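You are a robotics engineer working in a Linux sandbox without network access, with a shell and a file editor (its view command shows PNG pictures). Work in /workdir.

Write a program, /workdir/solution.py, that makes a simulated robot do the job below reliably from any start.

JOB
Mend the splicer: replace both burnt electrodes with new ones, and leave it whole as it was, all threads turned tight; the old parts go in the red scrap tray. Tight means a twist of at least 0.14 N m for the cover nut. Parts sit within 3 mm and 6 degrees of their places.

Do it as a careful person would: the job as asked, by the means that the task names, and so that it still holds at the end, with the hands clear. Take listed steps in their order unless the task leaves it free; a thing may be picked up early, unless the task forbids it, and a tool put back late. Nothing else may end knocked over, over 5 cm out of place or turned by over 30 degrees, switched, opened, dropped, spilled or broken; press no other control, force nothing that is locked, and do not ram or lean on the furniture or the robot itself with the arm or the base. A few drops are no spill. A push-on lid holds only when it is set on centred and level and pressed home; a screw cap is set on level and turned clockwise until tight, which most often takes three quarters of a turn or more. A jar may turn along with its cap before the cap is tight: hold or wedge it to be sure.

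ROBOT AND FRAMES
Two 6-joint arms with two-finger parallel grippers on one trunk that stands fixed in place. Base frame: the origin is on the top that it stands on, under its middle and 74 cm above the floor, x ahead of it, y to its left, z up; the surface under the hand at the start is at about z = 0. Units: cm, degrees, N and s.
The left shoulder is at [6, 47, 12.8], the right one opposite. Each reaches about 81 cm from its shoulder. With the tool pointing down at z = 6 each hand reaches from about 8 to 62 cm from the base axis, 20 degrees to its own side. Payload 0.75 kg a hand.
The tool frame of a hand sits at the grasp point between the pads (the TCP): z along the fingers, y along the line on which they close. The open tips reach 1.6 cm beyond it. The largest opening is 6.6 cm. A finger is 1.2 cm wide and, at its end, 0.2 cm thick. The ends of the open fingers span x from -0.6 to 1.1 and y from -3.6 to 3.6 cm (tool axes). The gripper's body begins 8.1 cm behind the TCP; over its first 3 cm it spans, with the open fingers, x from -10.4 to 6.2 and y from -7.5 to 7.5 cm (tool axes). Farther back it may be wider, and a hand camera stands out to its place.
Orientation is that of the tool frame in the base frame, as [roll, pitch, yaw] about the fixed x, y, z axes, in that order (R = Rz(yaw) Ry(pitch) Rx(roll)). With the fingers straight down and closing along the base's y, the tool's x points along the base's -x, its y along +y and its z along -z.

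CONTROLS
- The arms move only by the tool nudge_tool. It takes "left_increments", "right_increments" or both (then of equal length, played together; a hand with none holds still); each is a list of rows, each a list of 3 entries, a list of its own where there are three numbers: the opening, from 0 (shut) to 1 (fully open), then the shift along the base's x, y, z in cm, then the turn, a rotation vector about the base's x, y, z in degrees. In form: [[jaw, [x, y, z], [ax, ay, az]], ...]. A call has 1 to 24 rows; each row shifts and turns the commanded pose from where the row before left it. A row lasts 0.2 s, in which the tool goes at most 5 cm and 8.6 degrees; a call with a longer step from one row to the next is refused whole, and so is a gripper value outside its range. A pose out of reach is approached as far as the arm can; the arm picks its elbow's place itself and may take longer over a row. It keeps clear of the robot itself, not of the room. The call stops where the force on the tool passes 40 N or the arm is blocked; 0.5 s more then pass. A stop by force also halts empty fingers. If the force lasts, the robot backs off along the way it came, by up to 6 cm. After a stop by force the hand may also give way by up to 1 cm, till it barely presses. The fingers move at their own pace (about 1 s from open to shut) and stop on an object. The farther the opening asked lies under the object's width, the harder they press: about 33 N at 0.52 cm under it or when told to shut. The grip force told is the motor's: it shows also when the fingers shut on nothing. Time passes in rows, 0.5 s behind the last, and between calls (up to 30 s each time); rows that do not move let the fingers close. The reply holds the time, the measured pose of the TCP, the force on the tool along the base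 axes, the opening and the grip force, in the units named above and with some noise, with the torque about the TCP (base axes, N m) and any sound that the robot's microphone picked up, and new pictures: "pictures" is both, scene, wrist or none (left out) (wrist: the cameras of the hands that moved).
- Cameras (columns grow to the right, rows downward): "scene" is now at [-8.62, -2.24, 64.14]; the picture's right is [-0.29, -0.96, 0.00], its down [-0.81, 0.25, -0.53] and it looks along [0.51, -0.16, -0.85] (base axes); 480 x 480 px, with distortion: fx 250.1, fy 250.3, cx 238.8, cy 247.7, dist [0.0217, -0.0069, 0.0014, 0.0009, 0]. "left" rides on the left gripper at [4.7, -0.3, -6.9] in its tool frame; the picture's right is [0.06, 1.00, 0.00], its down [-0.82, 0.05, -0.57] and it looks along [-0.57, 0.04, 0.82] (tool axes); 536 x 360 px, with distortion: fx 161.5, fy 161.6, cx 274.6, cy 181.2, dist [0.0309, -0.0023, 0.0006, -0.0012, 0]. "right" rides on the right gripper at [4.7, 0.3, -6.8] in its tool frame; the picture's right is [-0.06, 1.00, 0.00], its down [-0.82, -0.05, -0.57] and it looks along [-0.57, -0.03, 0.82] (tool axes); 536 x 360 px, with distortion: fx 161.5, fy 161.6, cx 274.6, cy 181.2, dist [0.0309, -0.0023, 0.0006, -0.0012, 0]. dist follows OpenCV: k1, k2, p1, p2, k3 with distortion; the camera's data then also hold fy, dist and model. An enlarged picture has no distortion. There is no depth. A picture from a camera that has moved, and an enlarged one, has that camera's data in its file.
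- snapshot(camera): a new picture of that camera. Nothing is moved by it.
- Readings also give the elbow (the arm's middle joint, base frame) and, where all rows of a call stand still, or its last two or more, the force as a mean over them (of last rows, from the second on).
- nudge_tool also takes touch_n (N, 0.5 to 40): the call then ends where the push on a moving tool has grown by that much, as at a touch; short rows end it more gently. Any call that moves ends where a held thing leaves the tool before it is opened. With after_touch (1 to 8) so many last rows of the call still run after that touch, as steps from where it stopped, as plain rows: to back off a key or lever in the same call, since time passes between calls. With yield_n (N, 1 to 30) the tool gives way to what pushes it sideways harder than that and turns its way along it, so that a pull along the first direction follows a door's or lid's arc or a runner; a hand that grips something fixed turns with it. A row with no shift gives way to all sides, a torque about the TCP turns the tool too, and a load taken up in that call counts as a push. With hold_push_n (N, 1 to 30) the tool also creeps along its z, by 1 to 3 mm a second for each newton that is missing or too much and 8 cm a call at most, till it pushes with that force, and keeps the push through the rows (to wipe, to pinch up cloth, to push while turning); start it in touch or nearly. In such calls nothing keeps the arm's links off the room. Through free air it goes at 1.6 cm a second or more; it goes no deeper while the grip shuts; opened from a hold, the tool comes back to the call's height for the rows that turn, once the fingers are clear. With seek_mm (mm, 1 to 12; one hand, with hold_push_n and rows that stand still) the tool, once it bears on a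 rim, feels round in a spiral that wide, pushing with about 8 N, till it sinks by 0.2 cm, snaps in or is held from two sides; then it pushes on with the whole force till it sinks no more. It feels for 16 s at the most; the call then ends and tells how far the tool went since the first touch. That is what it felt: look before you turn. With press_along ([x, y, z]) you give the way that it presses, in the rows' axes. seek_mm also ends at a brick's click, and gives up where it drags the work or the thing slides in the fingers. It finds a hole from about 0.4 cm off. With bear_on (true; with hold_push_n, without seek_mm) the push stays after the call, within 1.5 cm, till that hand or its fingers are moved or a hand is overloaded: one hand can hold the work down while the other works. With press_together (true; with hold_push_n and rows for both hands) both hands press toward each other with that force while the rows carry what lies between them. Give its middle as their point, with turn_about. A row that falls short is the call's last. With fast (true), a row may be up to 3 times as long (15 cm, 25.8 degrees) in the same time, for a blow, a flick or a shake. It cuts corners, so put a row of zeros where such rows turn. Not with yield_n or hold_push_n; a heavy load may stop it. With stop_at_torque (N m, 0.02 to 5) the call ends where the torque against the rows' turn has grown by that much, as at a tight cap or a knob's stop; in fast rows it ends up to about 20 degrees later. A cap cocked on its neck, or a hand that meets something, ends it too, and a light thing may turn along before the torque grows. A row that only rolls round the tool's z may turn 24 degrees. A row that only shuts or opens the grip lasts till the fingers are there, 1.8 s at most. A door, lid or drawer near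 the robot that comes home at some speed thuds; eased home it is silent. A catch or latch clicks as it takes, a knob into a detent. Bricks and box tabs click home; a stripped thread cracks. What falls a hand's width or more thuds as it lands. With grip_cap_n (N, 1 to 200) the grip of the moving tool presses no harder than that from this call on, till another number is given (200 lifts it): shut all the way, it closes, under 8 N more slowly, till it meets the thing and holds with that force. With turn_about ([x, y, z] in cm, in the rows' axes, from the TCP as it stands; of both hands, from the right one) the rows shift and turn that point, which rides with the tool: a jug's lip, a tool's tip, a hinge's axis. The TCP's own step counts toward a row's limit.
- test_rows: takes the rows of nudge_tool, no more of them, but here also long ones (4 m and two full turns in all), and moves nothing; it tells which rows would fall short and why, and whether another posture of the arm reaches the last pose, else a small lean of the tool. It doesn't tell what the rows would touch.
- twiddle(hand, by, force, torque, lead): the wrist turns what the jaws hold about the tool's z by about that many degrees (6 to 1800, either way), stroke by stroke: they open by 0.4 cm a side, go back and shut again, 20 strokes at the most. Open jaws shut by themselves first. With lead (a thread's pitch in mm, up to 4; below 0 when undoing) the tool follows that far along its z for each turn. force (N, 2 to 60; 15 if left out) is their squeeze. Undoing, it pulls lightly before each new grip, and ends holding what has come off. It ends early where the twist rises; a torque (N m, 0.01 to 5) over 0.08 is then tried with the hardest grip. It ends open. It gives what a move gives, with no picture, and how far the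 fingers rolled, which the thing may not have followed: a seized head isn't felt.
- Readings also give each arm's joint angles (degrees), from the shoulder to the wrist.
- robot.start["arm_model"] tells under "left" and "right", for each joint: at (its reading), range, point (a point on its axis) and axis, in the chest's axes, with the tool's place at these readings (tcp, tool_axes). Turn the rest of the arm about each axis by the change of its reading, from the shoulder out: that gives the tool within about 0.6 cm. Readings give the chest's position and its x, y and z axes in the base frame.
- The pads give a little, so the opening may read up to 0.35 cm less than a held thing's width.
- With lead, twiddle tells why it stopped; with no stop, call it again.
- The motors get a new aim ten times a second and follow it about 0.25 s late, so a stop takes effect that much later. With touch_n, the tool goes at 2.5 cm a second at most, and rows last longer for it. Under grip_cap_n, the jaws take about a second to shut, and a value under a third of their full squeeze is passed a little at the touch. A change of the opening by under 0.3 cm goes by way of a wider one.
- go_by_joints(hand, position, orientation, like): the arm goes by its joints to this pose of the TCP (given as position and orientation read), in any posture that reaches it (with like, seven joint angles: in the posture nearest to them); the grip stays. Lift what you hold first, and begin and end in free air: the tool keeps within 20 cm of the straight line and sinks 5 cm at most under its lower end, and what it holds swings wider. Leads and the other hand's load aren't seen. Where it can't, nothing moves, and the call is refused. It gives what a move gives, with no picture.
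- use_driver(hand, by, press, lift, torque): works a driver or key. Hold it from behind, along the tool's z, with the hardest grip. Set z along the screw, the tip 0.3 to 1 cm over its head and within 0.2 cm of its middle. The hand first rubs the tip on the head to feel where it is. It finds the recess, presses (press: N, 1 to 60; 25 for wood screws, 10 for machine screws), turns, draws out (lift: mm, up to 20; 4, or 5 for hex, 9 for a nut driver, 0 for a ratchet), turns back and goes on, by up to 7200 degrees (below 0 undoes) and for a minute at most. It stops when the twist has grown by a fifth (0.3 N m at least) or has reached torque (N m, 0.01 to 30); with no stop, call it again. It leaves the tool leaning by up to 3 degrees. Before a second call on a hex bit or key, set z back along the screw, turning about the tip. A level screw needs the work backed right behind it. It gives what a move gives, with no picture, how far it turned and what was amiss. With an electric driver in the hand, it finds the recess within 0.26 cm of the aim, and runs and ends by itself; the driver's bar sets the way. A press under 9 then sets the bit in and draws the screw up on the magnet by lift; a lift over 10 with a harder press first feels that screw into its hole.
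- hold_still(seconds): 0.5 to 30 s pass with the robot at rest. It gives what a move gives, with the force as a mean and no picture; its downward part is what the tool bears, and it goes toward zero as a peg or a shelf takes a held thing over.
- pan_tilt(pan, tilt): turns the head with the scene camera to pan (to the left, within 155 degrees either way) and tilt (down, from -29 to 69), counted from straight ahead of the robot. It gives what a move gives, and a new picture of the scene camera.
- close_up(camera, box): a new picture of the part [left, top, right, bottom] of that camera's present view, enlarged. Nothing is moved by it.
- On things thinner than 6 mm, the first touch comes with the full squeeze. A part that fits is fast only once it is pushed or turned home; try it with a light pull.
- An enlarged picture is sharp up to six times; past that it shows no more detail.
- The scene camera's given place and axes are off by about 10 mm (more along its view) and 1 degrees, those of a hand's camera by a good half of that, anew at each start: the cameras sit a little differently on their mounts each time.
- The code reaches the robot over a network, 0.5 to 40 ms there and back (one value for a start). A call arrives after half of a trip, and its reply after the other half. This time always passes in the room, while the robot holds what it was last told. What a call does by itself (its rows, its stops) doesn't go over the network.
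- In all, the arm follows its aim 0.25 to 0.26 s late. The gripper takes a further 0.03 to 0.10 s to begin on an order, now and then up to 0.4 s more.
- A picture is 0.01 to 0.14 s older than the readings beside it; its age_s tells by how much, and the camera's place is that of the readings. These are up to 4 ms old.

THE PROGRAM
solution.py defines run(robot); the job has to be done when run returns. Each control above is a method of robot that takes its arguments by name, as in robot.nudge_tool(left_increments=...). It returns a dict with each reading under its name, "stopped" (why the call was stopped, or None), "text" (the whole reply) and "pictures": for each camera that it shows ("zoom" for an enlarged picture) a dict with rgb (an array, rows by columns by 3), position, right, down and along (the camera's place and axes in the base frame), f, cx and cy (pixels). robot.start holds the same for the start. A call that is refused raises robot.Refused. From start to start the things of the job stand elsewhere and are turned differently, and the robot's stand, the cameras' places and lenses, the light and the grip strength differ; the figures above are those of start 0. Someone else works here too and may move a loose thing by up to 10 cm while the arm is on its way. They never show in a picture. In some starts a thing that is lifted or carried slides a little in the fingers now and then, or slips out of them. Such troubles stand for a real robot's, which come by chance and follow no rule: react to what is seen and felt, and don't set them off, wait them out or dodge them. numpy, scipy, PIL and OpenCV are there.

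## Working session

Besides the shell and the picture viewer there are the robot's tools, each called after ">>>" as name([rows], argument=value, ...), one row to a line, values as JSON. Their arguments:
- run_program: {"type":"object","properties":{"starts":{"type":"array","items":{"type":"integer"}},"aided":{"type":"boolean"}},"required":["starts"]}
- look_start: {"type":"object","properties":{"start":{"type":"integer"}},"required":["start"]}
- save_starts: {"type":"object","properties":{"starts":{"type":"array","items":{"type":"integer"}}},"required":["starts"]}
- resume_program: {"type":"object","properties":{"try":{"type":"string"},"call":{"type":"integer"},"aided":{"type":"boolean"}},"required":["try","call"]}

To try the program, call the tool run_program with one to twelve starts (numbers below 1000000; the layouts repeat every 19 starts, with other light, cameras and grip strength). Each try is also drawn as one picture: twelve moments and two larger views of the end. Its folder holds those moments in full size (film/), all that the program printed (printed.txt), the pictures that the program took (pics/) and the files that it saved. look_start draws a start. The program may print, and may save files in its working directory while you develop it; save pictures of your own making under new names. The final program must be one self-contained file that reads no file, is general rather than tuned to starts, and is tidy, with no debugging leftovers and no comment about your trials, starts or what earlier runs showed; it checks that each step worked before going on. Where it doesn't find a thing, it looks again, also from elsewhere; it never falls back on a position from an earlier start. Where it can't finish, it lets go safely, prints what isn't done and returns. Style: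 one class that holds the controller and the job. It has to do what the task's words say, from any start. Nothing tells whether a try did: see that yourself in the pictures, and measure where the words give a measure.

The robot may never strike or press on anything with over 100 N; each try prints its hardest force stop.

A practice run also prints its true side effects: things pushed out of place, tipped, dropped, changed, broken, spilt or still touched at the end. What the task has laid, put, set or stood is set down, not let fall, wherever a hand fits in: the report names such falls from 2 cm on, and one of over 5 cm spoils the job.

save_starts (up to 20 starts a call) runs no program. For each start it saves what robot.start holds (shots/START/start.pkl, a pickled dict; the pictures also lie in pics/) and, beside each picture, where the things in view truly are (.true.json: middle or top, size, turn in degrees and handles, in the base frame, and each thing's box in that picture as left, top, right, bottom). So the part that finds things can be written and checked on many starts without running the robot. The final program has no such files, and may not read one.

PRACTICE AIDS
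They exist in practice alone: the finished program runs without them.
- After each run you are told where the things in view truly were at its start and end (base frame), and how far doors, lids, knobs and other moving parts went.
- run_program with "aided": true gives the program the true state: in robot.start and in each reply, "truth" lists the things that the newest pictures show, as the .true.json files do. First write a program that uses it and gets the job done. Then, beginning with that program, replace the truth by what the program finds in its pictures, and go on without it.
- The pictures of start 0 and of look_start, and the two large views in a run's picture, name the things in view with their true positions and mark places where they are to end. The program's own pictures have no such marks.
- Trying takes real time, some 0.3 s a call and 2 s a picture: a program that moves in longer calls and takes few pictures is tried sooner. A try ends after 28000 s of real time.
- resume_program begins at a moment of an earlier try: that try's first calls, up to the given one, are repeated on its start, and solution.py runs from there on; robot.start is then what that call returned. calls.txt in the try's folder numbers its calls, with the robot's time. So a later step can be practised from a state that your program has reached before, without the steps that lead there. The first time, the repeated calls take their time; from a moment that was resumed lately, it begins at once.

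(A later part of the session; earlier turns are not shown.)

```bash
cd /workdir && cat src/b_things.py src/c_arm.py
```

```text
# ---------------------------------------------------------------- the things

MAT, GREY, DARK, PLATE, BLACK = (65, 160, 115), (160, 163, 165), (62, 62, 64), (88, 88, 88), (30, 32, 30)
BLUE, BRASS, GREEN, ORANGE, RED = (55, 90, 210), (235, 190, 50), (20, 160, 50), (235, 140, 55), (200, 45, 45)
WHITE, CREAM, STEEL, BROWN, SOOT = (245, 245, 240), (190, 190, 180), (185, 185, 185), (170, 105, 70), (50, 35, 30)
DECK_HEIGHT = 10.0
THREAD_PITCH, THREAD_LENGTH = 0.1, 0.5
DOWN = np.diag([-1.0, 1.0, -1.0])
TIPS = np.array([0.3, 0.0, 1.6])


def tips(x, y, z, yaw, lean=0.0):
    """The tool's pose with the middle between its finger tips at this place; it leans about its closing line."""
    return at(x, y, z, yaw) @ pose(R=about(1, np.radians(lean)) @ DOWN) @ pose(-TIPS)


def fingers(width):
    """Both fingers in the tool's frame, each as its end and its root."""
    end = np.array([(0.8, 0, 1.6), (0.8, 0.153, 1.6), (-0.2, 0, 1.6), (-0.2, 0.153, 1.6)])
    root = np.array([(1.75, 0.508, -3.4), (1.75, 2.43, -3.4), (-2.03, 0.508, -3.4), (-2.03, 2.43, -3.4)])
    cut = end + 0.4 * (root - end)
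    return [solid((corners + [0, width / 2, 0]) * [1, side, 1], BLACK, weight)
            for side in (-1, 1) for corners, weight in ((np.r_[end, cut], 1), (np.r_[cut, root], 0))]


def thing(name, model, colour, size, patch, turns, bulk=None, **more):
    """A thing whose pose T is given in the frame of what it is on (None for the table).

    It is found by a patch of this colour and size, and looks the same when turned by turns degrees. The hand keeps
    clear of its bulk.
    """
    bulk = bulk or [solid(np.vstack([s.points for s in model]))]
    corners = np.vstack([s.points for s in bulk])
    return NS(name=name, model=model, bulk=bulk, radius=np.hypot(*corners[:, :2].T).max(), foot=corners[:, 2].min(),
              turns=turns, T=None, on=None, cue=NS(colour=colour, size=size, patch=np.array(patch, float)), **more)


def where(item):
    """The pose of a thing or a hand in the base frame; the table's frame is the base frame."""
    return np.eye(4) if item is None else where(item.on) @ item.T


def make_splicer():
    """The body, with its origin in the middle of the deck, the guide pins at -x and the studs at +x."""
    model = [box(7, 7, (-DECK_HEIGHT, 0), GREY, 0), box(4.9, 4.5, (0, 0.02), PLATE)]
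    for s in (-1, 1):
        model += [box((s * 2.27, s * 4.6), 0.9, (0, 0.8), BLUE), box((s * 0.4, s * 1.7), 0.42, (0, 0.55), WHITE),
                  box((s * 5.25, s * 5.6), 5.2, (0, 0.47), DARK), box(5.6, (s * 4.85, s * 5.2), (0, 0.47), DARK),
                  lathe(1.8, s * 2.7, [(0.3, 0), (0.3, 2.0), (0.2, 2.22)], STEEL, 0),
                  lathe(-1.8, s * 2.7, [(0.25, 0), (0.25, 2.4), (0.15, 2.6)], STEEL, 0)]
        for a in (-1, 1):
            model += [box((a * 0.7, a * 0.9), (s * 1.6, s * 3.8), (0, 0.3), BRASS),
                      box(0.9, (s * 2.7 + a * 0.9, s * 2.7 + a * 1.1), (0, 0.3), BRASS),
                      lathe(s * 6.6, a * 6.6, [(0.85, -DECK_HEIGHT), (0.85, -0.6)], ORANGE, 0)]
    bulk = [box(7.5, 7.5, (-DECK_HEIGHT, 0.8)), box(2.1, 3, (0, 2.6))]
    return thing('splicer', model, BLUE, 7.0, (0, 0, 0.8), 180, bulk)


def make_tray():
    rim = [(a * x, b * y) for a in (-1, 1) for b in (-1, 1) for x, y in ((6, 3.6), (5.74, 4.24), (5.1, 4.5))]
    model = [solid([(x, y, z) for x, y in rim for z in (0, 2.5)], RED)]
    return thing('scrap tray', model, RED, 10.0, (0, 0, 1.5), 180, floor=0.4)


def make_holder():
    return thing('electrode holder', [box(4, 3.6, (0, 0.6), CREAM)], WHITE, 7.5, (0, 0, 0.6), 180, floor=0.6)


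def make_leaflet():
    """A leaning board on two props and a foot."""
    board = [(x, y + thick, z) for x in (-21, 21) for y, z in ((-9.65, 0), (3.6, 26.5)) for thick in (0, 0.3)]
    props = [(x, y, z) for x in (-12.7, 12.7) for y, z in ((-9.3, 0), (9.0, 0), (2.5, 23.0))]
    model = [solid(board, WHITE), solid(props, WHITE), box(21, 9.65, (0, 0.3), WHITE)]
    return thing('leaflet', model, WHITE, 30.0, (0, 0, 13), 360, model)


def make_mast():
    """The mast of the robot's head, with its foot plate."""
    foot = lathe(0, 0, [(3.6, 0), (3.6, 0.01)]).points
    return [solid(np.vstack([foot, foot + [-24, 0, 55]])), lathe(0, 0, [(5.8, 0), (5.8, 2.5)])]


def part(name, model, colour, size, patch, turns, seat, grasps, opening, width, entry, **more):
    """A part of the splicer. Its seat is given in the splicer's frame and its grasps in its own. The fingers come
    with this opening and hold it at this width; it meets its guides when it is entry above its seat."""
    return thing(name, model, colour, size, patch, turns, seat=seat, grasps=grasps, opening=opening, width=width,
                 entry=entry, **{'squeeze': 200, 'makeshifts': [], **more})


def make_hood():
    model = [box(5.2, 4.8, (0, 4.5), (85, 85, 85)), box(2.52, 0.7, (4.5, 5.75), ORANGE)]
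    return part('wind hood', model, ORANGE, 2.6, (0, 0, 5.75), 180, at(), [tips(0, 0, 4.75, yaw) for yaw in (0, 180)],
                3.4, 1.32, 0.6, bulk=model)


def make_bridge():
    model = [box((-2.5, -1.1), 3.6, (0, 0.95), GREEN), box((-1.1, 0.58), 0.7, (0.2, 0.95), GREEN)]
    return part('mirror bridge', model, GREEN, 3.0, (-1.4, 0, 0.95), 360, at(z=1.7),
                [tips(-0.25, 0, 0.2, yaw) for yaw in (0, 180)], 2.6, 1.28, 0.9)


def make_nut(name, side):
    model = [lathe(0, 0, [(1.015, 1.77), (1.015, 1.8)], (225, 225, 225), sides=16),
             lathe(0, 0, [(1.09, 0.8), (1.09, 1.55), (1.0, 1.77)], (100, 100, 100), 0, 16),
             lathe(0, 0, [(0.75, 0), (0.75, 0.8)], (100, 100, 100), 0)]
    grasps = [at(yaw=yaw) @ tips(-TIPS[0], 0, 0.88, 0) for yaw in range(0, 360, 90)]
    return part(name, model, WHITE, 2.0, (0, 0, 1.8), 0, at(1.8, side * 2.7, 1.7), grasps, 3.3, 2.04, 0.55,
                bulk=[lathe(0, 0, [(1.15, 0), (1.15, 1.8)])])


def make_cover(name, side):
    model = [box((s * 0.97, s * 2.68), 1.1, (0, 1.7), BRASS) for s in (-1, 1)] + [box(0.97, 1.1, (1.3, 1.7), BRASS)]
    return part(name, model, BRASS, 3.2, (0, 0, 1.7), 180, at(0, side * 2.7, 0, 90 - 90 * side),
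                [tips(0, 0, 0.8, yaw) for yaw in (90, -90)], 6.6, 5.22, 2.6)


def make_electrode(name, side, block, needle):
    """A block with a needle toward its -y. It is held lengthwise, above the needle; where the hand has no room for
    that, a makeshift grasp (askew or leaning) brings it to a better place first."""
    point = [(r * np.cos(a), y, 0.62 + r * np.sin(a))
             for a in np.arange(6) * np.pi / 3 for r, y in ((0.09, -0.8), (0.09, -2.05), (0.04, -2.4))]
    model = [box(0.6, 0.8, (0, 1.2), block), solid(point, needle)]
    makeshifts = [(abs(askew) / 8 + abs(lean) / 12, tips(0, 0, height, yaw + askew, lean))
                  for yaw, height, most in ((0, 0.92, 10), (90, 0.6, 40), (180, 0.92, 10), (270, 0.6, 40))
                  for askew in range(-most, most + 1, 10) for lean in (-32, -24, -14, 0, 14, 24, 32)]
    return part(name, model, block, 1.5, (0, 0, 1.2), 360, at(0, side * 2.7, 0, 90 - 90 * side),
                [tips(0, 0, 0.88, yaw) for yaw in (0, 180)], 2.3, 1.51, 0.6, bulk=model, squeeze=20,
                makeshifts=makeshifts)


# ---------------------------------------------------------------- the arms

JOINTS = [0, 1, 3, 4, 5, 6]
UPPER_ARM, BEND, FOREARM, WRIST = 30.596, np.radians(11.23), 30.0, 19.98
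LIMITS = np.radians([(-170, -100, 25, -170, 10, -171), (170, 68, 175, 170, 123, 171)])
FULL_OPENING = 6.6
HAND = wireframe([box(3.5, 7.5, (-11.1, -8.1)), box((-10.4, -3.5), 2.3, (-13.5, -8.1)),
                  box((3.5, 6.4), 2.3, (-11, -6.3)), box(2.3, 5.5, (-8.1, -5.5))], 3.0)


def make_arm(name, side, start):
    """An arm. Its joint angles q are counted alike for both arms: waist, shoulder, elbow, forearm, pitch, roll."""
    axes = np.transpose([(0.06 * side, 0.998, 0), (-0.817, 0.049 * side, -0.575), (-0.574, 0.035 * side, 0.818)])
    shoulder = np.add(start['arm_model'][name]['point'][1], start['chest position'])
    return NS(name=name, on=None, shoulder=shoulder, signs=np.array([-side, 1, 1, -side, 1, -side]),
              home=pose((shoulder[0] + 28, shoulder[1], 33), DOWN), lean=np.zeros(3), jaw=1.0,
              eye=pose((4.7, -0.3 * side, -6.8), Rot.from_matrix(axes).as_matrix()),
              lens=make_view(start['pictures'][name]))


def forward(arm, q):
    """The tool's pose as it is read, the elbow and the wrist."""
    waist, shoulder, elbow, twist, pitch, roll = np.moveaxis(q, -1, 0)
    first = arm.shoulder + UPPER_ARM * (about(2, waist) @ about(1, shoulder + BEND))[..., 2]
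    forearm = about(2, waist) @ about(1, shoulder + elbow)
    second = first + FOREARM * forearm[..., 2]
    R = forearm @ about(2, twist) @ about(1, pitch) @ about(2, roll)
    return pose(second + WRIST * R[..., 2], R), first, second


def inverse(arm, T):
    """The joint angles at which the tool's pose is read as T; they break the limits where T is out of reach."""
    x, y, z = np.moveaxis(T[..., :3, 3] - WRIST * T[..., :3, 2] - arm.shoulder, -1, 0)
    waist, out = np.arctan2(y, x), np.hypot(x, y)
    fold = np.arccos(np.clip((out ** 2 + z ** 2 - UPPER_ARM ** 2 - FOREARM ** 2) / (2 * UPPER_ARM * FOREARM), -1, 1))
    upper = np.arctan2(out, z) - np.arctan2(FOREARM * np.sin(fold), UPPER_ARM + FOREARM * np.cos(fold))
    M = (about(2, waist) @ about(1, upper + fold)).swapaxes(-1, -2) @ T[..., :3, :3]
    return np.stack([waist, upper - BEND, fold + BEND, np.arctan2(M[..., 1, 2], M[..., 0, 2]),
                     np.arccos(np.clip(M[..., 2, 2], -1, 1)), np.arctan2(M[..., 2, 1], -M[..., 2, 0])], -1)


def reachable(q):
    return ((q > LIMITS[0]) & (q < LIMITS[1])).all(-1)


def polar(arm, p):
    """How far from the shoulder's axis a point lies, and in which direction."""
    x, y, _ = np.moveaxis(p - arm.shoulder, -1, 0)
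    return np.hypot(x, y), np.arctan2(y, x)


def leaned(arm, T, sign=1):
    """The tool's true pose from the one that is read (sign 1), or the other way (sign -1)."""
    _, bearing = polar(arm, T[..., :3, 3])
    return pose(T[..., :3, 3], turn(sign * about(2, bearing) @ arm.lean) @ T[..., :3, :3])


def solve(arm, T):
    return inverse(arm, leaned(arm, T, -1))


def backed(T, height):
    """The tool's pose drawn back along its fingers."""
    return T @ pose((0, 0, -height))


def dead_band(arm, q):
    """The middle and half the width of the range in which each joint's aim may lie without moving the joint."""
    reach, _ = polar(arm, forward(arm, q)[0][:3, 3])
    return (np.radians([0, -0.021 * reach, -0.5, 0, 0, 0]),
            np.radians([0.12, 0.1 + 0.015 * reach, 0.47, 0.18, 0.3, 0.13]))


def joint_path(corners):
    """Joint angles in small steps along straight lines through the corners."""
    steps = np.radians([3, 3, 4, 6, 6, 7])
    return np.vstack([corners[0]] + [np.linspace(a, b, int(np.abs((b - a) / steps).max()) + 2)[1:]
                                     for a, b in zip(corners, corners[1:])])


def raised(arm, q, height, most):
    """Corners of a path from q up to the height, with the tool upright, and from there in to a reach of most."""
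    p = forward(arm, q)[0][:3, 3]
    reach, bearing = polar(arm, p)
    reach = np.clip(reach, 21, [99, most])
    upright = at(arm.shoulder[0] + reach * np.cos(bearing), arm.shoulder[1] + reach * np.sin(bearing),
                 max(p[2], height), np.degrees(bearing - q[5])) @ pose(R=DOWN)
    corners = solve(arm, upright)
    corners[:, 5] = q[5]
    return list(corners[reachable(corners)])


def strain(arm, T):
    """How awkward tool poses are: far out, close to the arm's own foot, or with the wrist wound up."""
    q = solve(arm, np.stack([T, backed(T, HOVER)]))
    reach, _ = polar(arm, T[..., :3, 3])
    body, _ = polar(arm, backed(T, 8.1)[..., :3, 3])
    cost = ((reach - 32).clip(0) / 13) ** 4 + ((20 - body).clip(0) / 2) ** 2 + (q[0, ..., 5] / np.radians(160)) ** 4
    return np.where(reachable(q).all(0) & (body > 15), cost, np.inf)


def clearance(arm, q, width, load, solids):
    """For each row of joint angles the room left between the solids and the arm with its load (points in the
    tool's frame); below zero where they come too close, or the hand to the table."""
    T, elbow, wrist = forward(arm, q)
    T = leaned(arm, T)
    ends = np.vstack([wireframe(fingers(width), 1.5), load])
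    tool = np.vstack([ends, HAND]) @ T[:, :3, :3].swapaxes(1, 2) + T[:, None, :3, 3]
    links = np.concatenate([np.linspace(a, b, 8, axis=1) for a, b in (
        (np.broadcast_to(arm.shoulder, elbow.shape), elbow), (elbow, wrist), (wrist, backed(T, 13)[:, :3, 3]))], 1)
    margins = np.repeat([0.25, 0.8, 3.8], [len(ends), len(HAND), links.shape[1]])
    room = (distance(np.concatenate([tool, links], 1), solids) - margins).min(1)
    return np.where(tool[:, len(ends):, 2].min(1) > 1.5, room, -9.0)


def as_rows(arm, aims, longest=(4.8, 8.4, 23.0)):
    """The rows of nudge_tool that lead from the arm's present aim through these; longest holds a row's most for
    a shift, a turn and a mere roll."""
    poses, rows = forward(arm, np.vstack([arm.aim, aims]))[0], []
    for A, B in zip(poses, poses[1:]):
        d = gap(A, B)
        shift, angle = np.linalg.norm(d[:3]), np.degrees(np.linalg.norm(d[3:]))
        rolling = shift < 1e-3 and np.linalg.norm(np.cross(d[3:], B[:3, 2])) < 1e-4
        n = int(max(shift / longest[0], angle / longest[2 if rolling else 1])) + 1
        rows += [[float(arm.jaw), (d[:3] / n).tolist(), np.degrees(d[3:] / n).tolist()]] * n
    return rows
```

```bash
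cd /workdir && sed -n 1,380p src/d_job.py
```

```text
# ---------------------------------------------------------------- the controller and the job

HOVER, NEAR = 5.0, 1.6
LOST, ROUGH, FINE = (2.0, 1.5, 4.0, 5.0), (1.0, 0.4, 0.8, 4.0), (0.2, 0.2, 0.7, 1.5)
CONFIRMED = 0.5
TRIES = 7
NO_LOAD = np.zeros((0, 3))


class Setback(Exception):
    """A step did not work out."""


class SplicerRepair:
    def __init__(self, robot):
        self.robot = robot
        self.arms = [make_arm('left', 1, robot.start), make_arm('right', -1, robot.start)]
        self.absorb(robot.start)
        self.splicer, self.tray, self.holder, self.leaflet = make_splicer(), make_tray(), make_holder(), make_leaflet()
        self.hood, self.bridge = make_hood(), make_bridge()
        sides = (('first', 1), ('second', -1))
        self.nuts = [make_nut(f'{which} cover nut', side) for which, side in sides]
        self.covers = [make_cover(f'{which} electrode cover', side) for which, side in sides]
        self.burnt = [make_electrode(f'{which} burnt electrode', side, BROWN, SOOT) for which, side in sides]
        self.new = [make_electrode(f'{which} new electrode', side, WHITE, WHITE) for which, side in sides]
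        fitted = [self.hood, self.bridge, *self.nuts, *self.covers, *self.burnt]
        for item in fitted:
            item.on, item.T = self.splicer, item.seat
        self.things = [self.leaflet, self.splicer, self.tray, self.holder, *self.new, *fitted]
        self.mast = make_mast()
        self.head = self.table = None
        self.head_error = np.zeros(3)

    # ------------------------------------------------------------ moving an arm

    def absorb(self, reply):
        for arm in self.arms:
            R = Rot.from_euler('xyz', reply[arm.name + '_orientation'], degrees=True).as_matrix()
            read = pose(reply[arm.name + '_position'], R)
            arm.q, arm.T = inverse(arm, read), leaned(arm, read)
            arm.width, arm.twist = reply[arm.name + '_gripper_width'], reply[arm.name + '_torque'][2]
        return reply

    def synchronise(self, arm):
        """Gives the arm an absolute aim at the place where it rests, so that the aim is known from here on."""
        aim = arm.q + dead_band(arm, arm.q)[0]
        T = forward(arm, aim)[0]
        try:
            self.absorb(self.robot.go_by_joints(
                hand=arm.name, position=T[:3, 3].tolist(),
                orientation=Rot.from_matrix(T[:3, :3]).as_euler('xyz', degrees=True).tolist(),
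                like=np.insert(np.degrees(arm.q) * arm.signs, 2, 0).tolist()))
            arm.aim = aim
        except self.robot.Refused:
            arm.aim = arm.q

    def send(self, arm, aims, **options):
        """Sends the arm through these aims (joint angles). False if a twist stopped it, as was asked for."""
        rows = as_rows(arm, aims)
        for first in range(0, len(rows), 24):
            reply = self.absorb(self.robot.nudge_tool(**{arm.name + '_increments': rows[first:first + 24]}, **options))
            if reply['stopped']:
                self.synchronise(arm)
                if 'stop_at_torque' in options and 'torque' in reply['stopped']:
                    return False
                raise Setback(f'the {arm.name} arm was stopped: {reply["stopped"]}')
        arm.aim = aims[-1]
        return True

    def follow(self, arm, path):
        """Moves through these joint angles, with each joint's aim a dead band ahead of it."""
        path = np.vstack([arm.q, path])
        sides = np.sign(np.diff(path, axis=0)) * (np.ptp(path, axis=0) > np.radians(0.04))
        bands = [dead_band(arm, q) for q in path]
        self.send(arm, [q + middle + side * half
                        for q, (middle, half), side in zip(path, bands, np.vstack([0.8 * sides[0], sides]))])
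        if np.linalg.norm(forward(arm, path[-1])[0][:3, 3] - arm.T[:3, 3]) > 1.2:
            self.synchronise(arm)
            raise Setback(f'the {arm.name} hand did not get to where it was sent')

    def line(self, arm, goal, step=1.5):
        d = gap(arm.T, goal)
        n = int(max(np.linalg.norm(d[:3]) / step, np.degrees(np.linalg.norm(d[3:])) / 6)) + 1
        path = solve(arm, blend(arm.T, goal, np.arange(1, n + 1) / n))
        if not (np.abs(path - LIMITS.mean(0)) < np.ptp(LIMITS, axis=0) / 2 + np.radians(2)).all():
            raise Setback(f'a place is out of the {arm.name} arm\'s reach')
        self.follow(arm, path)

    def relax(self, arm):
        """Sets each joint's aim to the middle of its dead band, where it neither pushes nor creeps."""
        self.send(arm, [arm.q + dead_band(arm, arm.q)[0]])

    def roll(self, arm, angle, rate=22.0, **options):
        """Turns the hand alone to this angle of its last joint, by rate degrees a row."""
        goal = np.r_[arm.aim[:5], np.radians(angle)]
        n = int(np.degrees(abs(goal[5] - arm.aim[5])) / rate) + 1
        return self.send(arm, np.linspace(arm.aim, goal, n + 1)[1:], **options)

    def settle(self, arm, goal, point=TIPS, within=0.07):
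        """Brings a point that rides with the tool to where it lies when the tool is at the goal."""
        for attempt in range(9):
            error = apply(goal, point) - apply(arm.T, point)
            turned = np.degrees(np.linalg.norm(gap(arm.T, goal)[3:]))
            if max(np.hypot(*error[:2]) / within, abs(error[2]) / 0.13, turned / 0.8) < 1 + max(attempt - 4, 0) / 4:
                return
            self.line(arm, goal)
        raise Setback(f'the {arm.name} hand does not come to its place')

    def lower(self, arm, goal, step=0.4):
        """Goes to the goal in short stages and stops where the tool lags behind; how far it is then left short."""
        start, way = arm.T, goal[:3, 3] - arm.T[:3, 3]
        n = int(np.linalg.norm(way) / step) + 1
        way /= np.linalg.norm(way)
        for stage in blend(start, goal, np.arange(1, n + 1) / n):
            self.line(arm, stage, 0.25)
            if (stage[:3, 3] - arm.T[:3, 3]) @ way > 0.25:
                break
        self.relax(arm)
        return (goal[:3, 3] - arm.T[:3, 3]) @ way

    def open(self, arm, width):
        if abs(arm.jaw * FULL_OPENING - width) > 0.01:
            arm.jaw = width / FULL_OPENING
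            self.send(arm, [arm.aim])

    def shut(self, arm, item, slack=0.2):
        arm.jaw = 0.0
        self.send(arm, [arm.aim], grip_cap_n=item.squeeze)
        if abs(arm.width - item.width) > slack:
            raise Setback(f'the fingers did not get hold of the {item.name}')

    # ------------------------------------------------------------ planning

    def load_of(self, arm):
        return next((item for item in self.things if item.on is arm), None)

    def known(self):
        return [item for item in self.things if item.T is not None and (item.on is None or item.on.T is not None)]

    def obstacles(self, *spared):
        """The solids to keep clear of. Sparing the splicer spares what sits in it."""
        return self.mast + [s for item in self.known() if item not in spared and item.on not in self.arms
                            and not (item.on is self.splicer and item.on in spared)
                            for s in placed(item.bulk, where(item))]

    def cost(self, arm, T, width, load, solids):
        """How awkward and how cramped these tool poses are, and the way down to them; infinite where they fail."""
        cost = strain(arm, T)
        able = np.isfinite(cost)
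        if able.any():
            room = np.minimum(*(clearance(arm, solve(arm, backed(T[able], height)), width, load, solids)
                                for height in (0, HOVER)))
            cost[able] += np.where(room > 0, (2.5 - room).clip(0) ** 2, np.inf)
        return cost

    def route(self, arm, goal):
        """A low joint path to the goal that keeps well clear of all things; None if there is none."""
        item, end, solids = self.load_of(arm), solve(arm, goal), self.obstacles()
        load = apply(item.T, wireframe(item.bulk, 2.0)) if item else NO_LOAD
        best, lowest = None, np.inf
        for height in (0, 14, 18, 22, 26, 30, 34):
            for most in (60, 44, 32):
                path = joint_path([arm.q, *raised(arm, arm.q, height, most),
                                   *raised(arm, end, height, most)[::-1], end])
                room = clearance(arm, path, arm.width, load, solids)
                cost = ((3.5 - room).clip(0) ** 2).sum() + 0.05 * len(path) + 0.05 * height
                if room.min() > min(room[0], room[-1], 0.3) - 0.3 and cost < lowest:
                    best, lowest = path, cost
                if room.min() > min(room[0], room[-1], 3.5) - 0.1:
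                    return best
        return best

    def travel(self, arm, goal):
        """Takes one arm to a goal in free air, with the other out of the way at its home."""
        self.make_way(arm)
        path = self.route(arm, goal)
        if path is None or not reachable(path[-1]):
            raise Setback(f'there is no free way for the {arm.name} arm')
        self.follow(arm, path[1:])

    def make_way(self, arm=None):
        for other in self.arms:
            if other is not arm and np.linalg.norm(other.T[:3, 3] - other.home[:3, 3]) > 2:
                path = self.route(other, other.home)
                if path is None:
                    raise Setback(f'there is no free way home for the {other.name} arm')
                self.follow(other, path[1:])

    def can_approach(self, arm, goal):
        """Whether there is a way to the goal on which the arm also keeps clear of the robot itself."""
        self.make_way(arm)
        path = self.route(arm, backed(goal, HOVER))
        if path is None:
            return False
        aims = np.vstack([path[np.linspace(0, len(path) - 1, 14).astype(int)[1:]], solve(arm, backed(goal, -0.3))])
        rows = as_rows(arm, aims, (50, 120, 120))
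        return 'fall short' not in self.robot.test_rows(**{arm.name + '_increments': rows})['text']

    def places(self, item, carrier):
        """Where a part may be put, in the frame of what carries it: its seat, the tray's floor or the free mat."""
        if carrier is self.splicer:
            return item.seat[None]
        if carrier is self.tray:
            return at(np.repeat([-2.6, 2.6], 8), 0, carrier.floor, np.tile(np.arange(0, 360, 45), 2))
        spots = self.table.places[::3, ::3][self.table.room[::3, ::3] > item.radius + 2.5]
        spots = spots[distance(spots + [0, 0, 0.2], self.obstacles(item)) > item.radius + 5]
        x, y, _ = np.repeat(spots, 4, 0).T
        return at(x, y, 0, np.tile([0, 90, 180, 270], len(spots)))

    def put_costs(self, arm, item, grasp, carrier, places):
        T = where(carrier) @ places @ grasp
        cost = self.cost(arm, T, item.opening, apply(inv(grasp), wireframe(item.bulk, 2.0)),
                         self.obstacles(item, carrier))
        reach, _ = polar(arm, T[:, :3, 3])
        away = np.linalg.norm(T[:, :2, 3] - self.splicer.T[:2, 3], axis=1)
        return cost + (((26 - reach).clip(0) / 3) ** 2 + away / 15 if carrier is None else 0)

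    def carries(self, item, grasps, carrier, places, onward=0.0):
        """The ways to take a part to one of the places; grasps holds pairs of a cost and a grasp."""
        if item.on in self.arms:
            picks = [(0.0, item.on, inv(item.T))]
        else:
            T, solids = where(item) @ np.array([grasp for _, grasp in grasps]), self.obstacles(item, item.on)
            picks = [(cost + extra, arm, grasp) for arm in self.arms
                     for cost, (extra, grasp) in zip(self.cost(arm, T, item.opening, NO_LOAD, solids), grasps)]
        ways = []
        for cost, arm, grasp in sorted(picks, key=lambda pick: pick[0])[:30]:
            costs = cost + onward + (self.put_costs(arm, item, grasp, carrier, places) if cost < np.inf else 0)
            if np.min(costs, initial=np.inf) < np.inf:
                ways.append(NS(cost=costs.min(), arm=arm, grasp=grasp, carrier=carrier, place=places[costs.argmin()]))
        return sorted(ways, key=lambda way: way.cost)

    def ways(self, item, carrier):
        """The ways to take a part to its goal, or to a spot on the mat from which it can get there; best first."""
        grasps, places = [(0.0, grasp) for grasp in item.grasps], self.places(item, carrier)
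        ways = self.carries(item, grasps, carrier, places)
        yield from (way for way in ways if way.cost < 8)
        ways = [way for way in ways if way.cost >= 8]
        if carrier is not None:
            spots = self.places(item, None)
            onward = np.min([self.put_costs(arm, item, grasp, None, spots)
                             + self.put_costs(arm, item, grasp, carrier, places).min()
                             for arm in self.arms for grasp in item.grasps], axis=0)
            best = np.argsort(onward)[:500]
            ways += self.carries(item, grasps + item.makeshifts, None, spots[best], onward[best] + 2)
        yield from sorted(ways, key=lambda way: way.cost)

    def plan(self, item, carrier):
        for way in self.ways(item, carrier):
            if item.on is way.arm or self.can_approach(way.arm, where(item) @ way.grasp):
                return way
        raise Setback(f'there is no way to take the {item.name} to its place')

    # ------------------------------------------------------------ looking

    def look(self, arm, point=None, zoom=2.0):
        """An enlarged picture round a point, from a hand's camera or (arm None) from the head's."""
        lens = arm.lens if arm else self.head
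        if arm:
            lens.T = arm.T @ arm.eye
        half = lens.size / 2 / zoom
        middle = np.clip(pixels(lens, apply(arm.T, (0.3, 0, 6)) if point is None else point), half, lens.size - half)
        reply = self.robot.close_up(camera=arm.name if arm else 'scene',
                                    box=np.r_[middle - half, middle + half].astype(int).tolist())
        view = make_view(reply['pictures']['zoom'])
        view.T = lens.T
        if arm:
            view.fingers = [(fingers(arm.width), arm.T)]
        return view

    def match(self, view, item, prior, spread, loose=None):
        """Fits a thing along with all that sits on it, but for the part that may be loose."""
        riders = [other for other in self.known() if other.on is item and other is not loose] \
            if item.T is not None else [other for other in self.things if other.on is item]
        model = item.model + [s for other in riders for s in placed(other.model, other.T)]
        others = [(other.model, where(other)) for other in self.known()
                  if other is not item and other not in riders and other not in (self.tray, self.leaflet)
                  and apart(where(other), prior) < other.radius + item.radius + 4]
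        backdrop = RED if item.on is self.tray else MAT
        spread = spread if item.turns else (*spread[:2], 0.3, 0.3)
        return fit(view, model, prior, others + view.fingers, spread, item.cue.patch, backdrop)

    def track(self, view, item, spread, loose=None):
        """Updates a thing's pose from a picture; False if the picture does not confirm it."""
        result = self.match(view, item, where(item), spread, loose)
        if result.quality > CONFIRMED:
            item.T = inv(where(item.on)) @ result.T
        return result.quality > CONFIRMED

    def support(self, item, place):
        """What a thing would rest on at a place, and how high."""
        for carrier in (self.holder, self.tray):
            if carrier.T is not None and item.radius < 3 and \
                    distance(np.array([*place[:2], carrier.T[2, 3] + 0.3]), placed(carrier.bulk, carrier.T)) < 0:
                return carrier, carrier.T[2, 3] + carrier.floor
        return None, -item.foot

    def candidates(self, view, item, cue, centre, half):
        """The places in a picture at which a thing's patch may be, the likeliest first."""
        places = blobs(view, cue, np.array([*centre[:2], cue.patch[2] - item.foot]), half)
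        cells = np.round(places[:, :2] - self.table.places[0, 0, :2]).astype(int).clip(0, len(self.table.top) - 1)
        keep = self.table.top[cells[:, 0], cells[:, 1]]
        directions = rays(view, pixels(view, places))
        keep &= np.isinf(cast([(self.leaflet.model, inv(view.T) @ self.leaflet.T)], directions)[0])
        for other in self.known():
            if other is not item and other.cue.size == cue.size and other.on not in (item, self.splicer):
                keep &= np.linalg.norm(places[:, :2] - where(other)[:2, 3], axis=1) > 1.2
        places = places[keep]
        away = 0 if item.T is None else np.linalg.norm(places[:, :2] - where(item)[:2, 3], axis=1)
        return places[np.argsort(np.arange(len(places)) + np.minimum(away, 12))]

    def find(self, arm, item, centre, half, spread=(0.4, 0.3, 0.8, 12.0)):
        """Searches round the centre for a thing, with a hand's camera or the head's; False if it is not seen."""
        wide = self.look(arm, centre, 1.0)
        cue = self.hood.cue if self.hood.on is item else item.cue
        turns = 360 if item is self.splicer and self.hood.on is not item else item.turns
        yaws = (0 if item.T is None else heading(where(item))) + np.arange(-turns / 2, turns / 2 + (not turns), 30)
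        best = NS(quality=CONFIRMED, doubt=0.0, T=None)
        for place in self.candidates(wide, item, cue, centre, half)[:10]:
            carrier, height = self.support(item, place)
            width = wide.f * item.radius / np.linalg.norm(place - wide.T[:3, 3])
            view = self.look(arm, place, np.clip(wide.size[1] / (3.5 * width), 1.0, 2.0 if arm else 6.0))
            for yaw in yaws:
                prior = at(*place[:2], height, yaw) @ at(*-cue.patch[:2])
                result = self.match(view, item, prior, (spread[0] + cue.size / 12, *spread[1:]))
                if merit(result) > merit(best):
                    best, best.carrier = result, carrier
            if best.quality > 0.8:
                break
        if best.T is not None:
            item.on, item.T = best.carrier, inv(where(best.carrier)) @ best.T
        return best.T is not None

    def vantage(self, arm, point):
        """A pose in free air from which a hand's camera sees the point; None if there is none."""
        back, yaw = (grid.ravel() for grid in np.meshgrid([4, 9, 14, 20, 27], np.arange(0, 360, 20)))
        T = tips(point[0] - back * np.cos(np.radians(yaw)), point[1] - back * np.sin(np.radians(yaw)),
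                 point[2] + 3 + back / 4, yaw)
        cost = self.cost(arm, T, FULL_OPENING, NO_LOAD, self.obstacles()) + back / 2
        return backed(T[cost.argmin()], HOVER) if cost.min() < np.inf else None

    def search(self, item):
        """Looks for a thing with the head's camera, and then with the hands' from one place after another."""
        middle = self.table.places[self.table.top].mean(0)
        self.make_way()
        if self.find(None, item, middle, 75):
            return
        points = self.table.places[10::20, 10::20][self.table.top[10::20, 10::20]]
        last = middle if item.T is None else where(item)[:3, 3] * [1, 1, 0]
        for point in [last, *sorted(points, key=lambda point: np.linalg.norm(point - last))[:10]]:
            for arm in sorted(self.arms, key=lambda arm: polar(arm, point)[0]):
                goal = None if self.load_of(arm) else self.vantage(arm, point + [0, 0, 12])
                if goal is not None:
                    self.open(arm, FULL_OPENING)
                    self.travel(arm, goal)
                    if self.find(arm, item, point, 18):
                        return
                    break
        raise Setback(f'the {item.name} is nowhere to be seen')

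    def survey(self, things):
        """Charts the table with the head's camera and finds these things on it."""
        self.make_way()
        self.head = make_view(self.robot.pan_tilt(pan=0, tilt=69)['pictures']['scene'])
        self.head.T[:3, 3] -= self.head_error
        view = self.look(None, np.zeros(3), 1.0)
        mat, places = chart(view, mat_mask(view), np.array([10.0, 0.0, 0.0]), 70, 1.0)
        top = hull_of(mat > 0.5)
        self.table = NS(places=places, top=top, room=cv2.distanceTransform(np.uint8(mat > 0.3), cv2.DIST_L2, 5))
        self.leaflet.T = silhouette_fit(view, self.leaflet.model, paper_mask(view, places[top]),
                                        places[::8, ::8][top[::8, ::8]])
        for item in things:
            if item is self.holder:
                self.find(None, item, places[top].mean(0), 75)
            else:
                self.search(item)

    def observe(self, arm, item, spread):
        """Updates the pose of a thing before the hand, and of what it sits on. If it is not where it was, the hand's
        camera searches round that place."""
```

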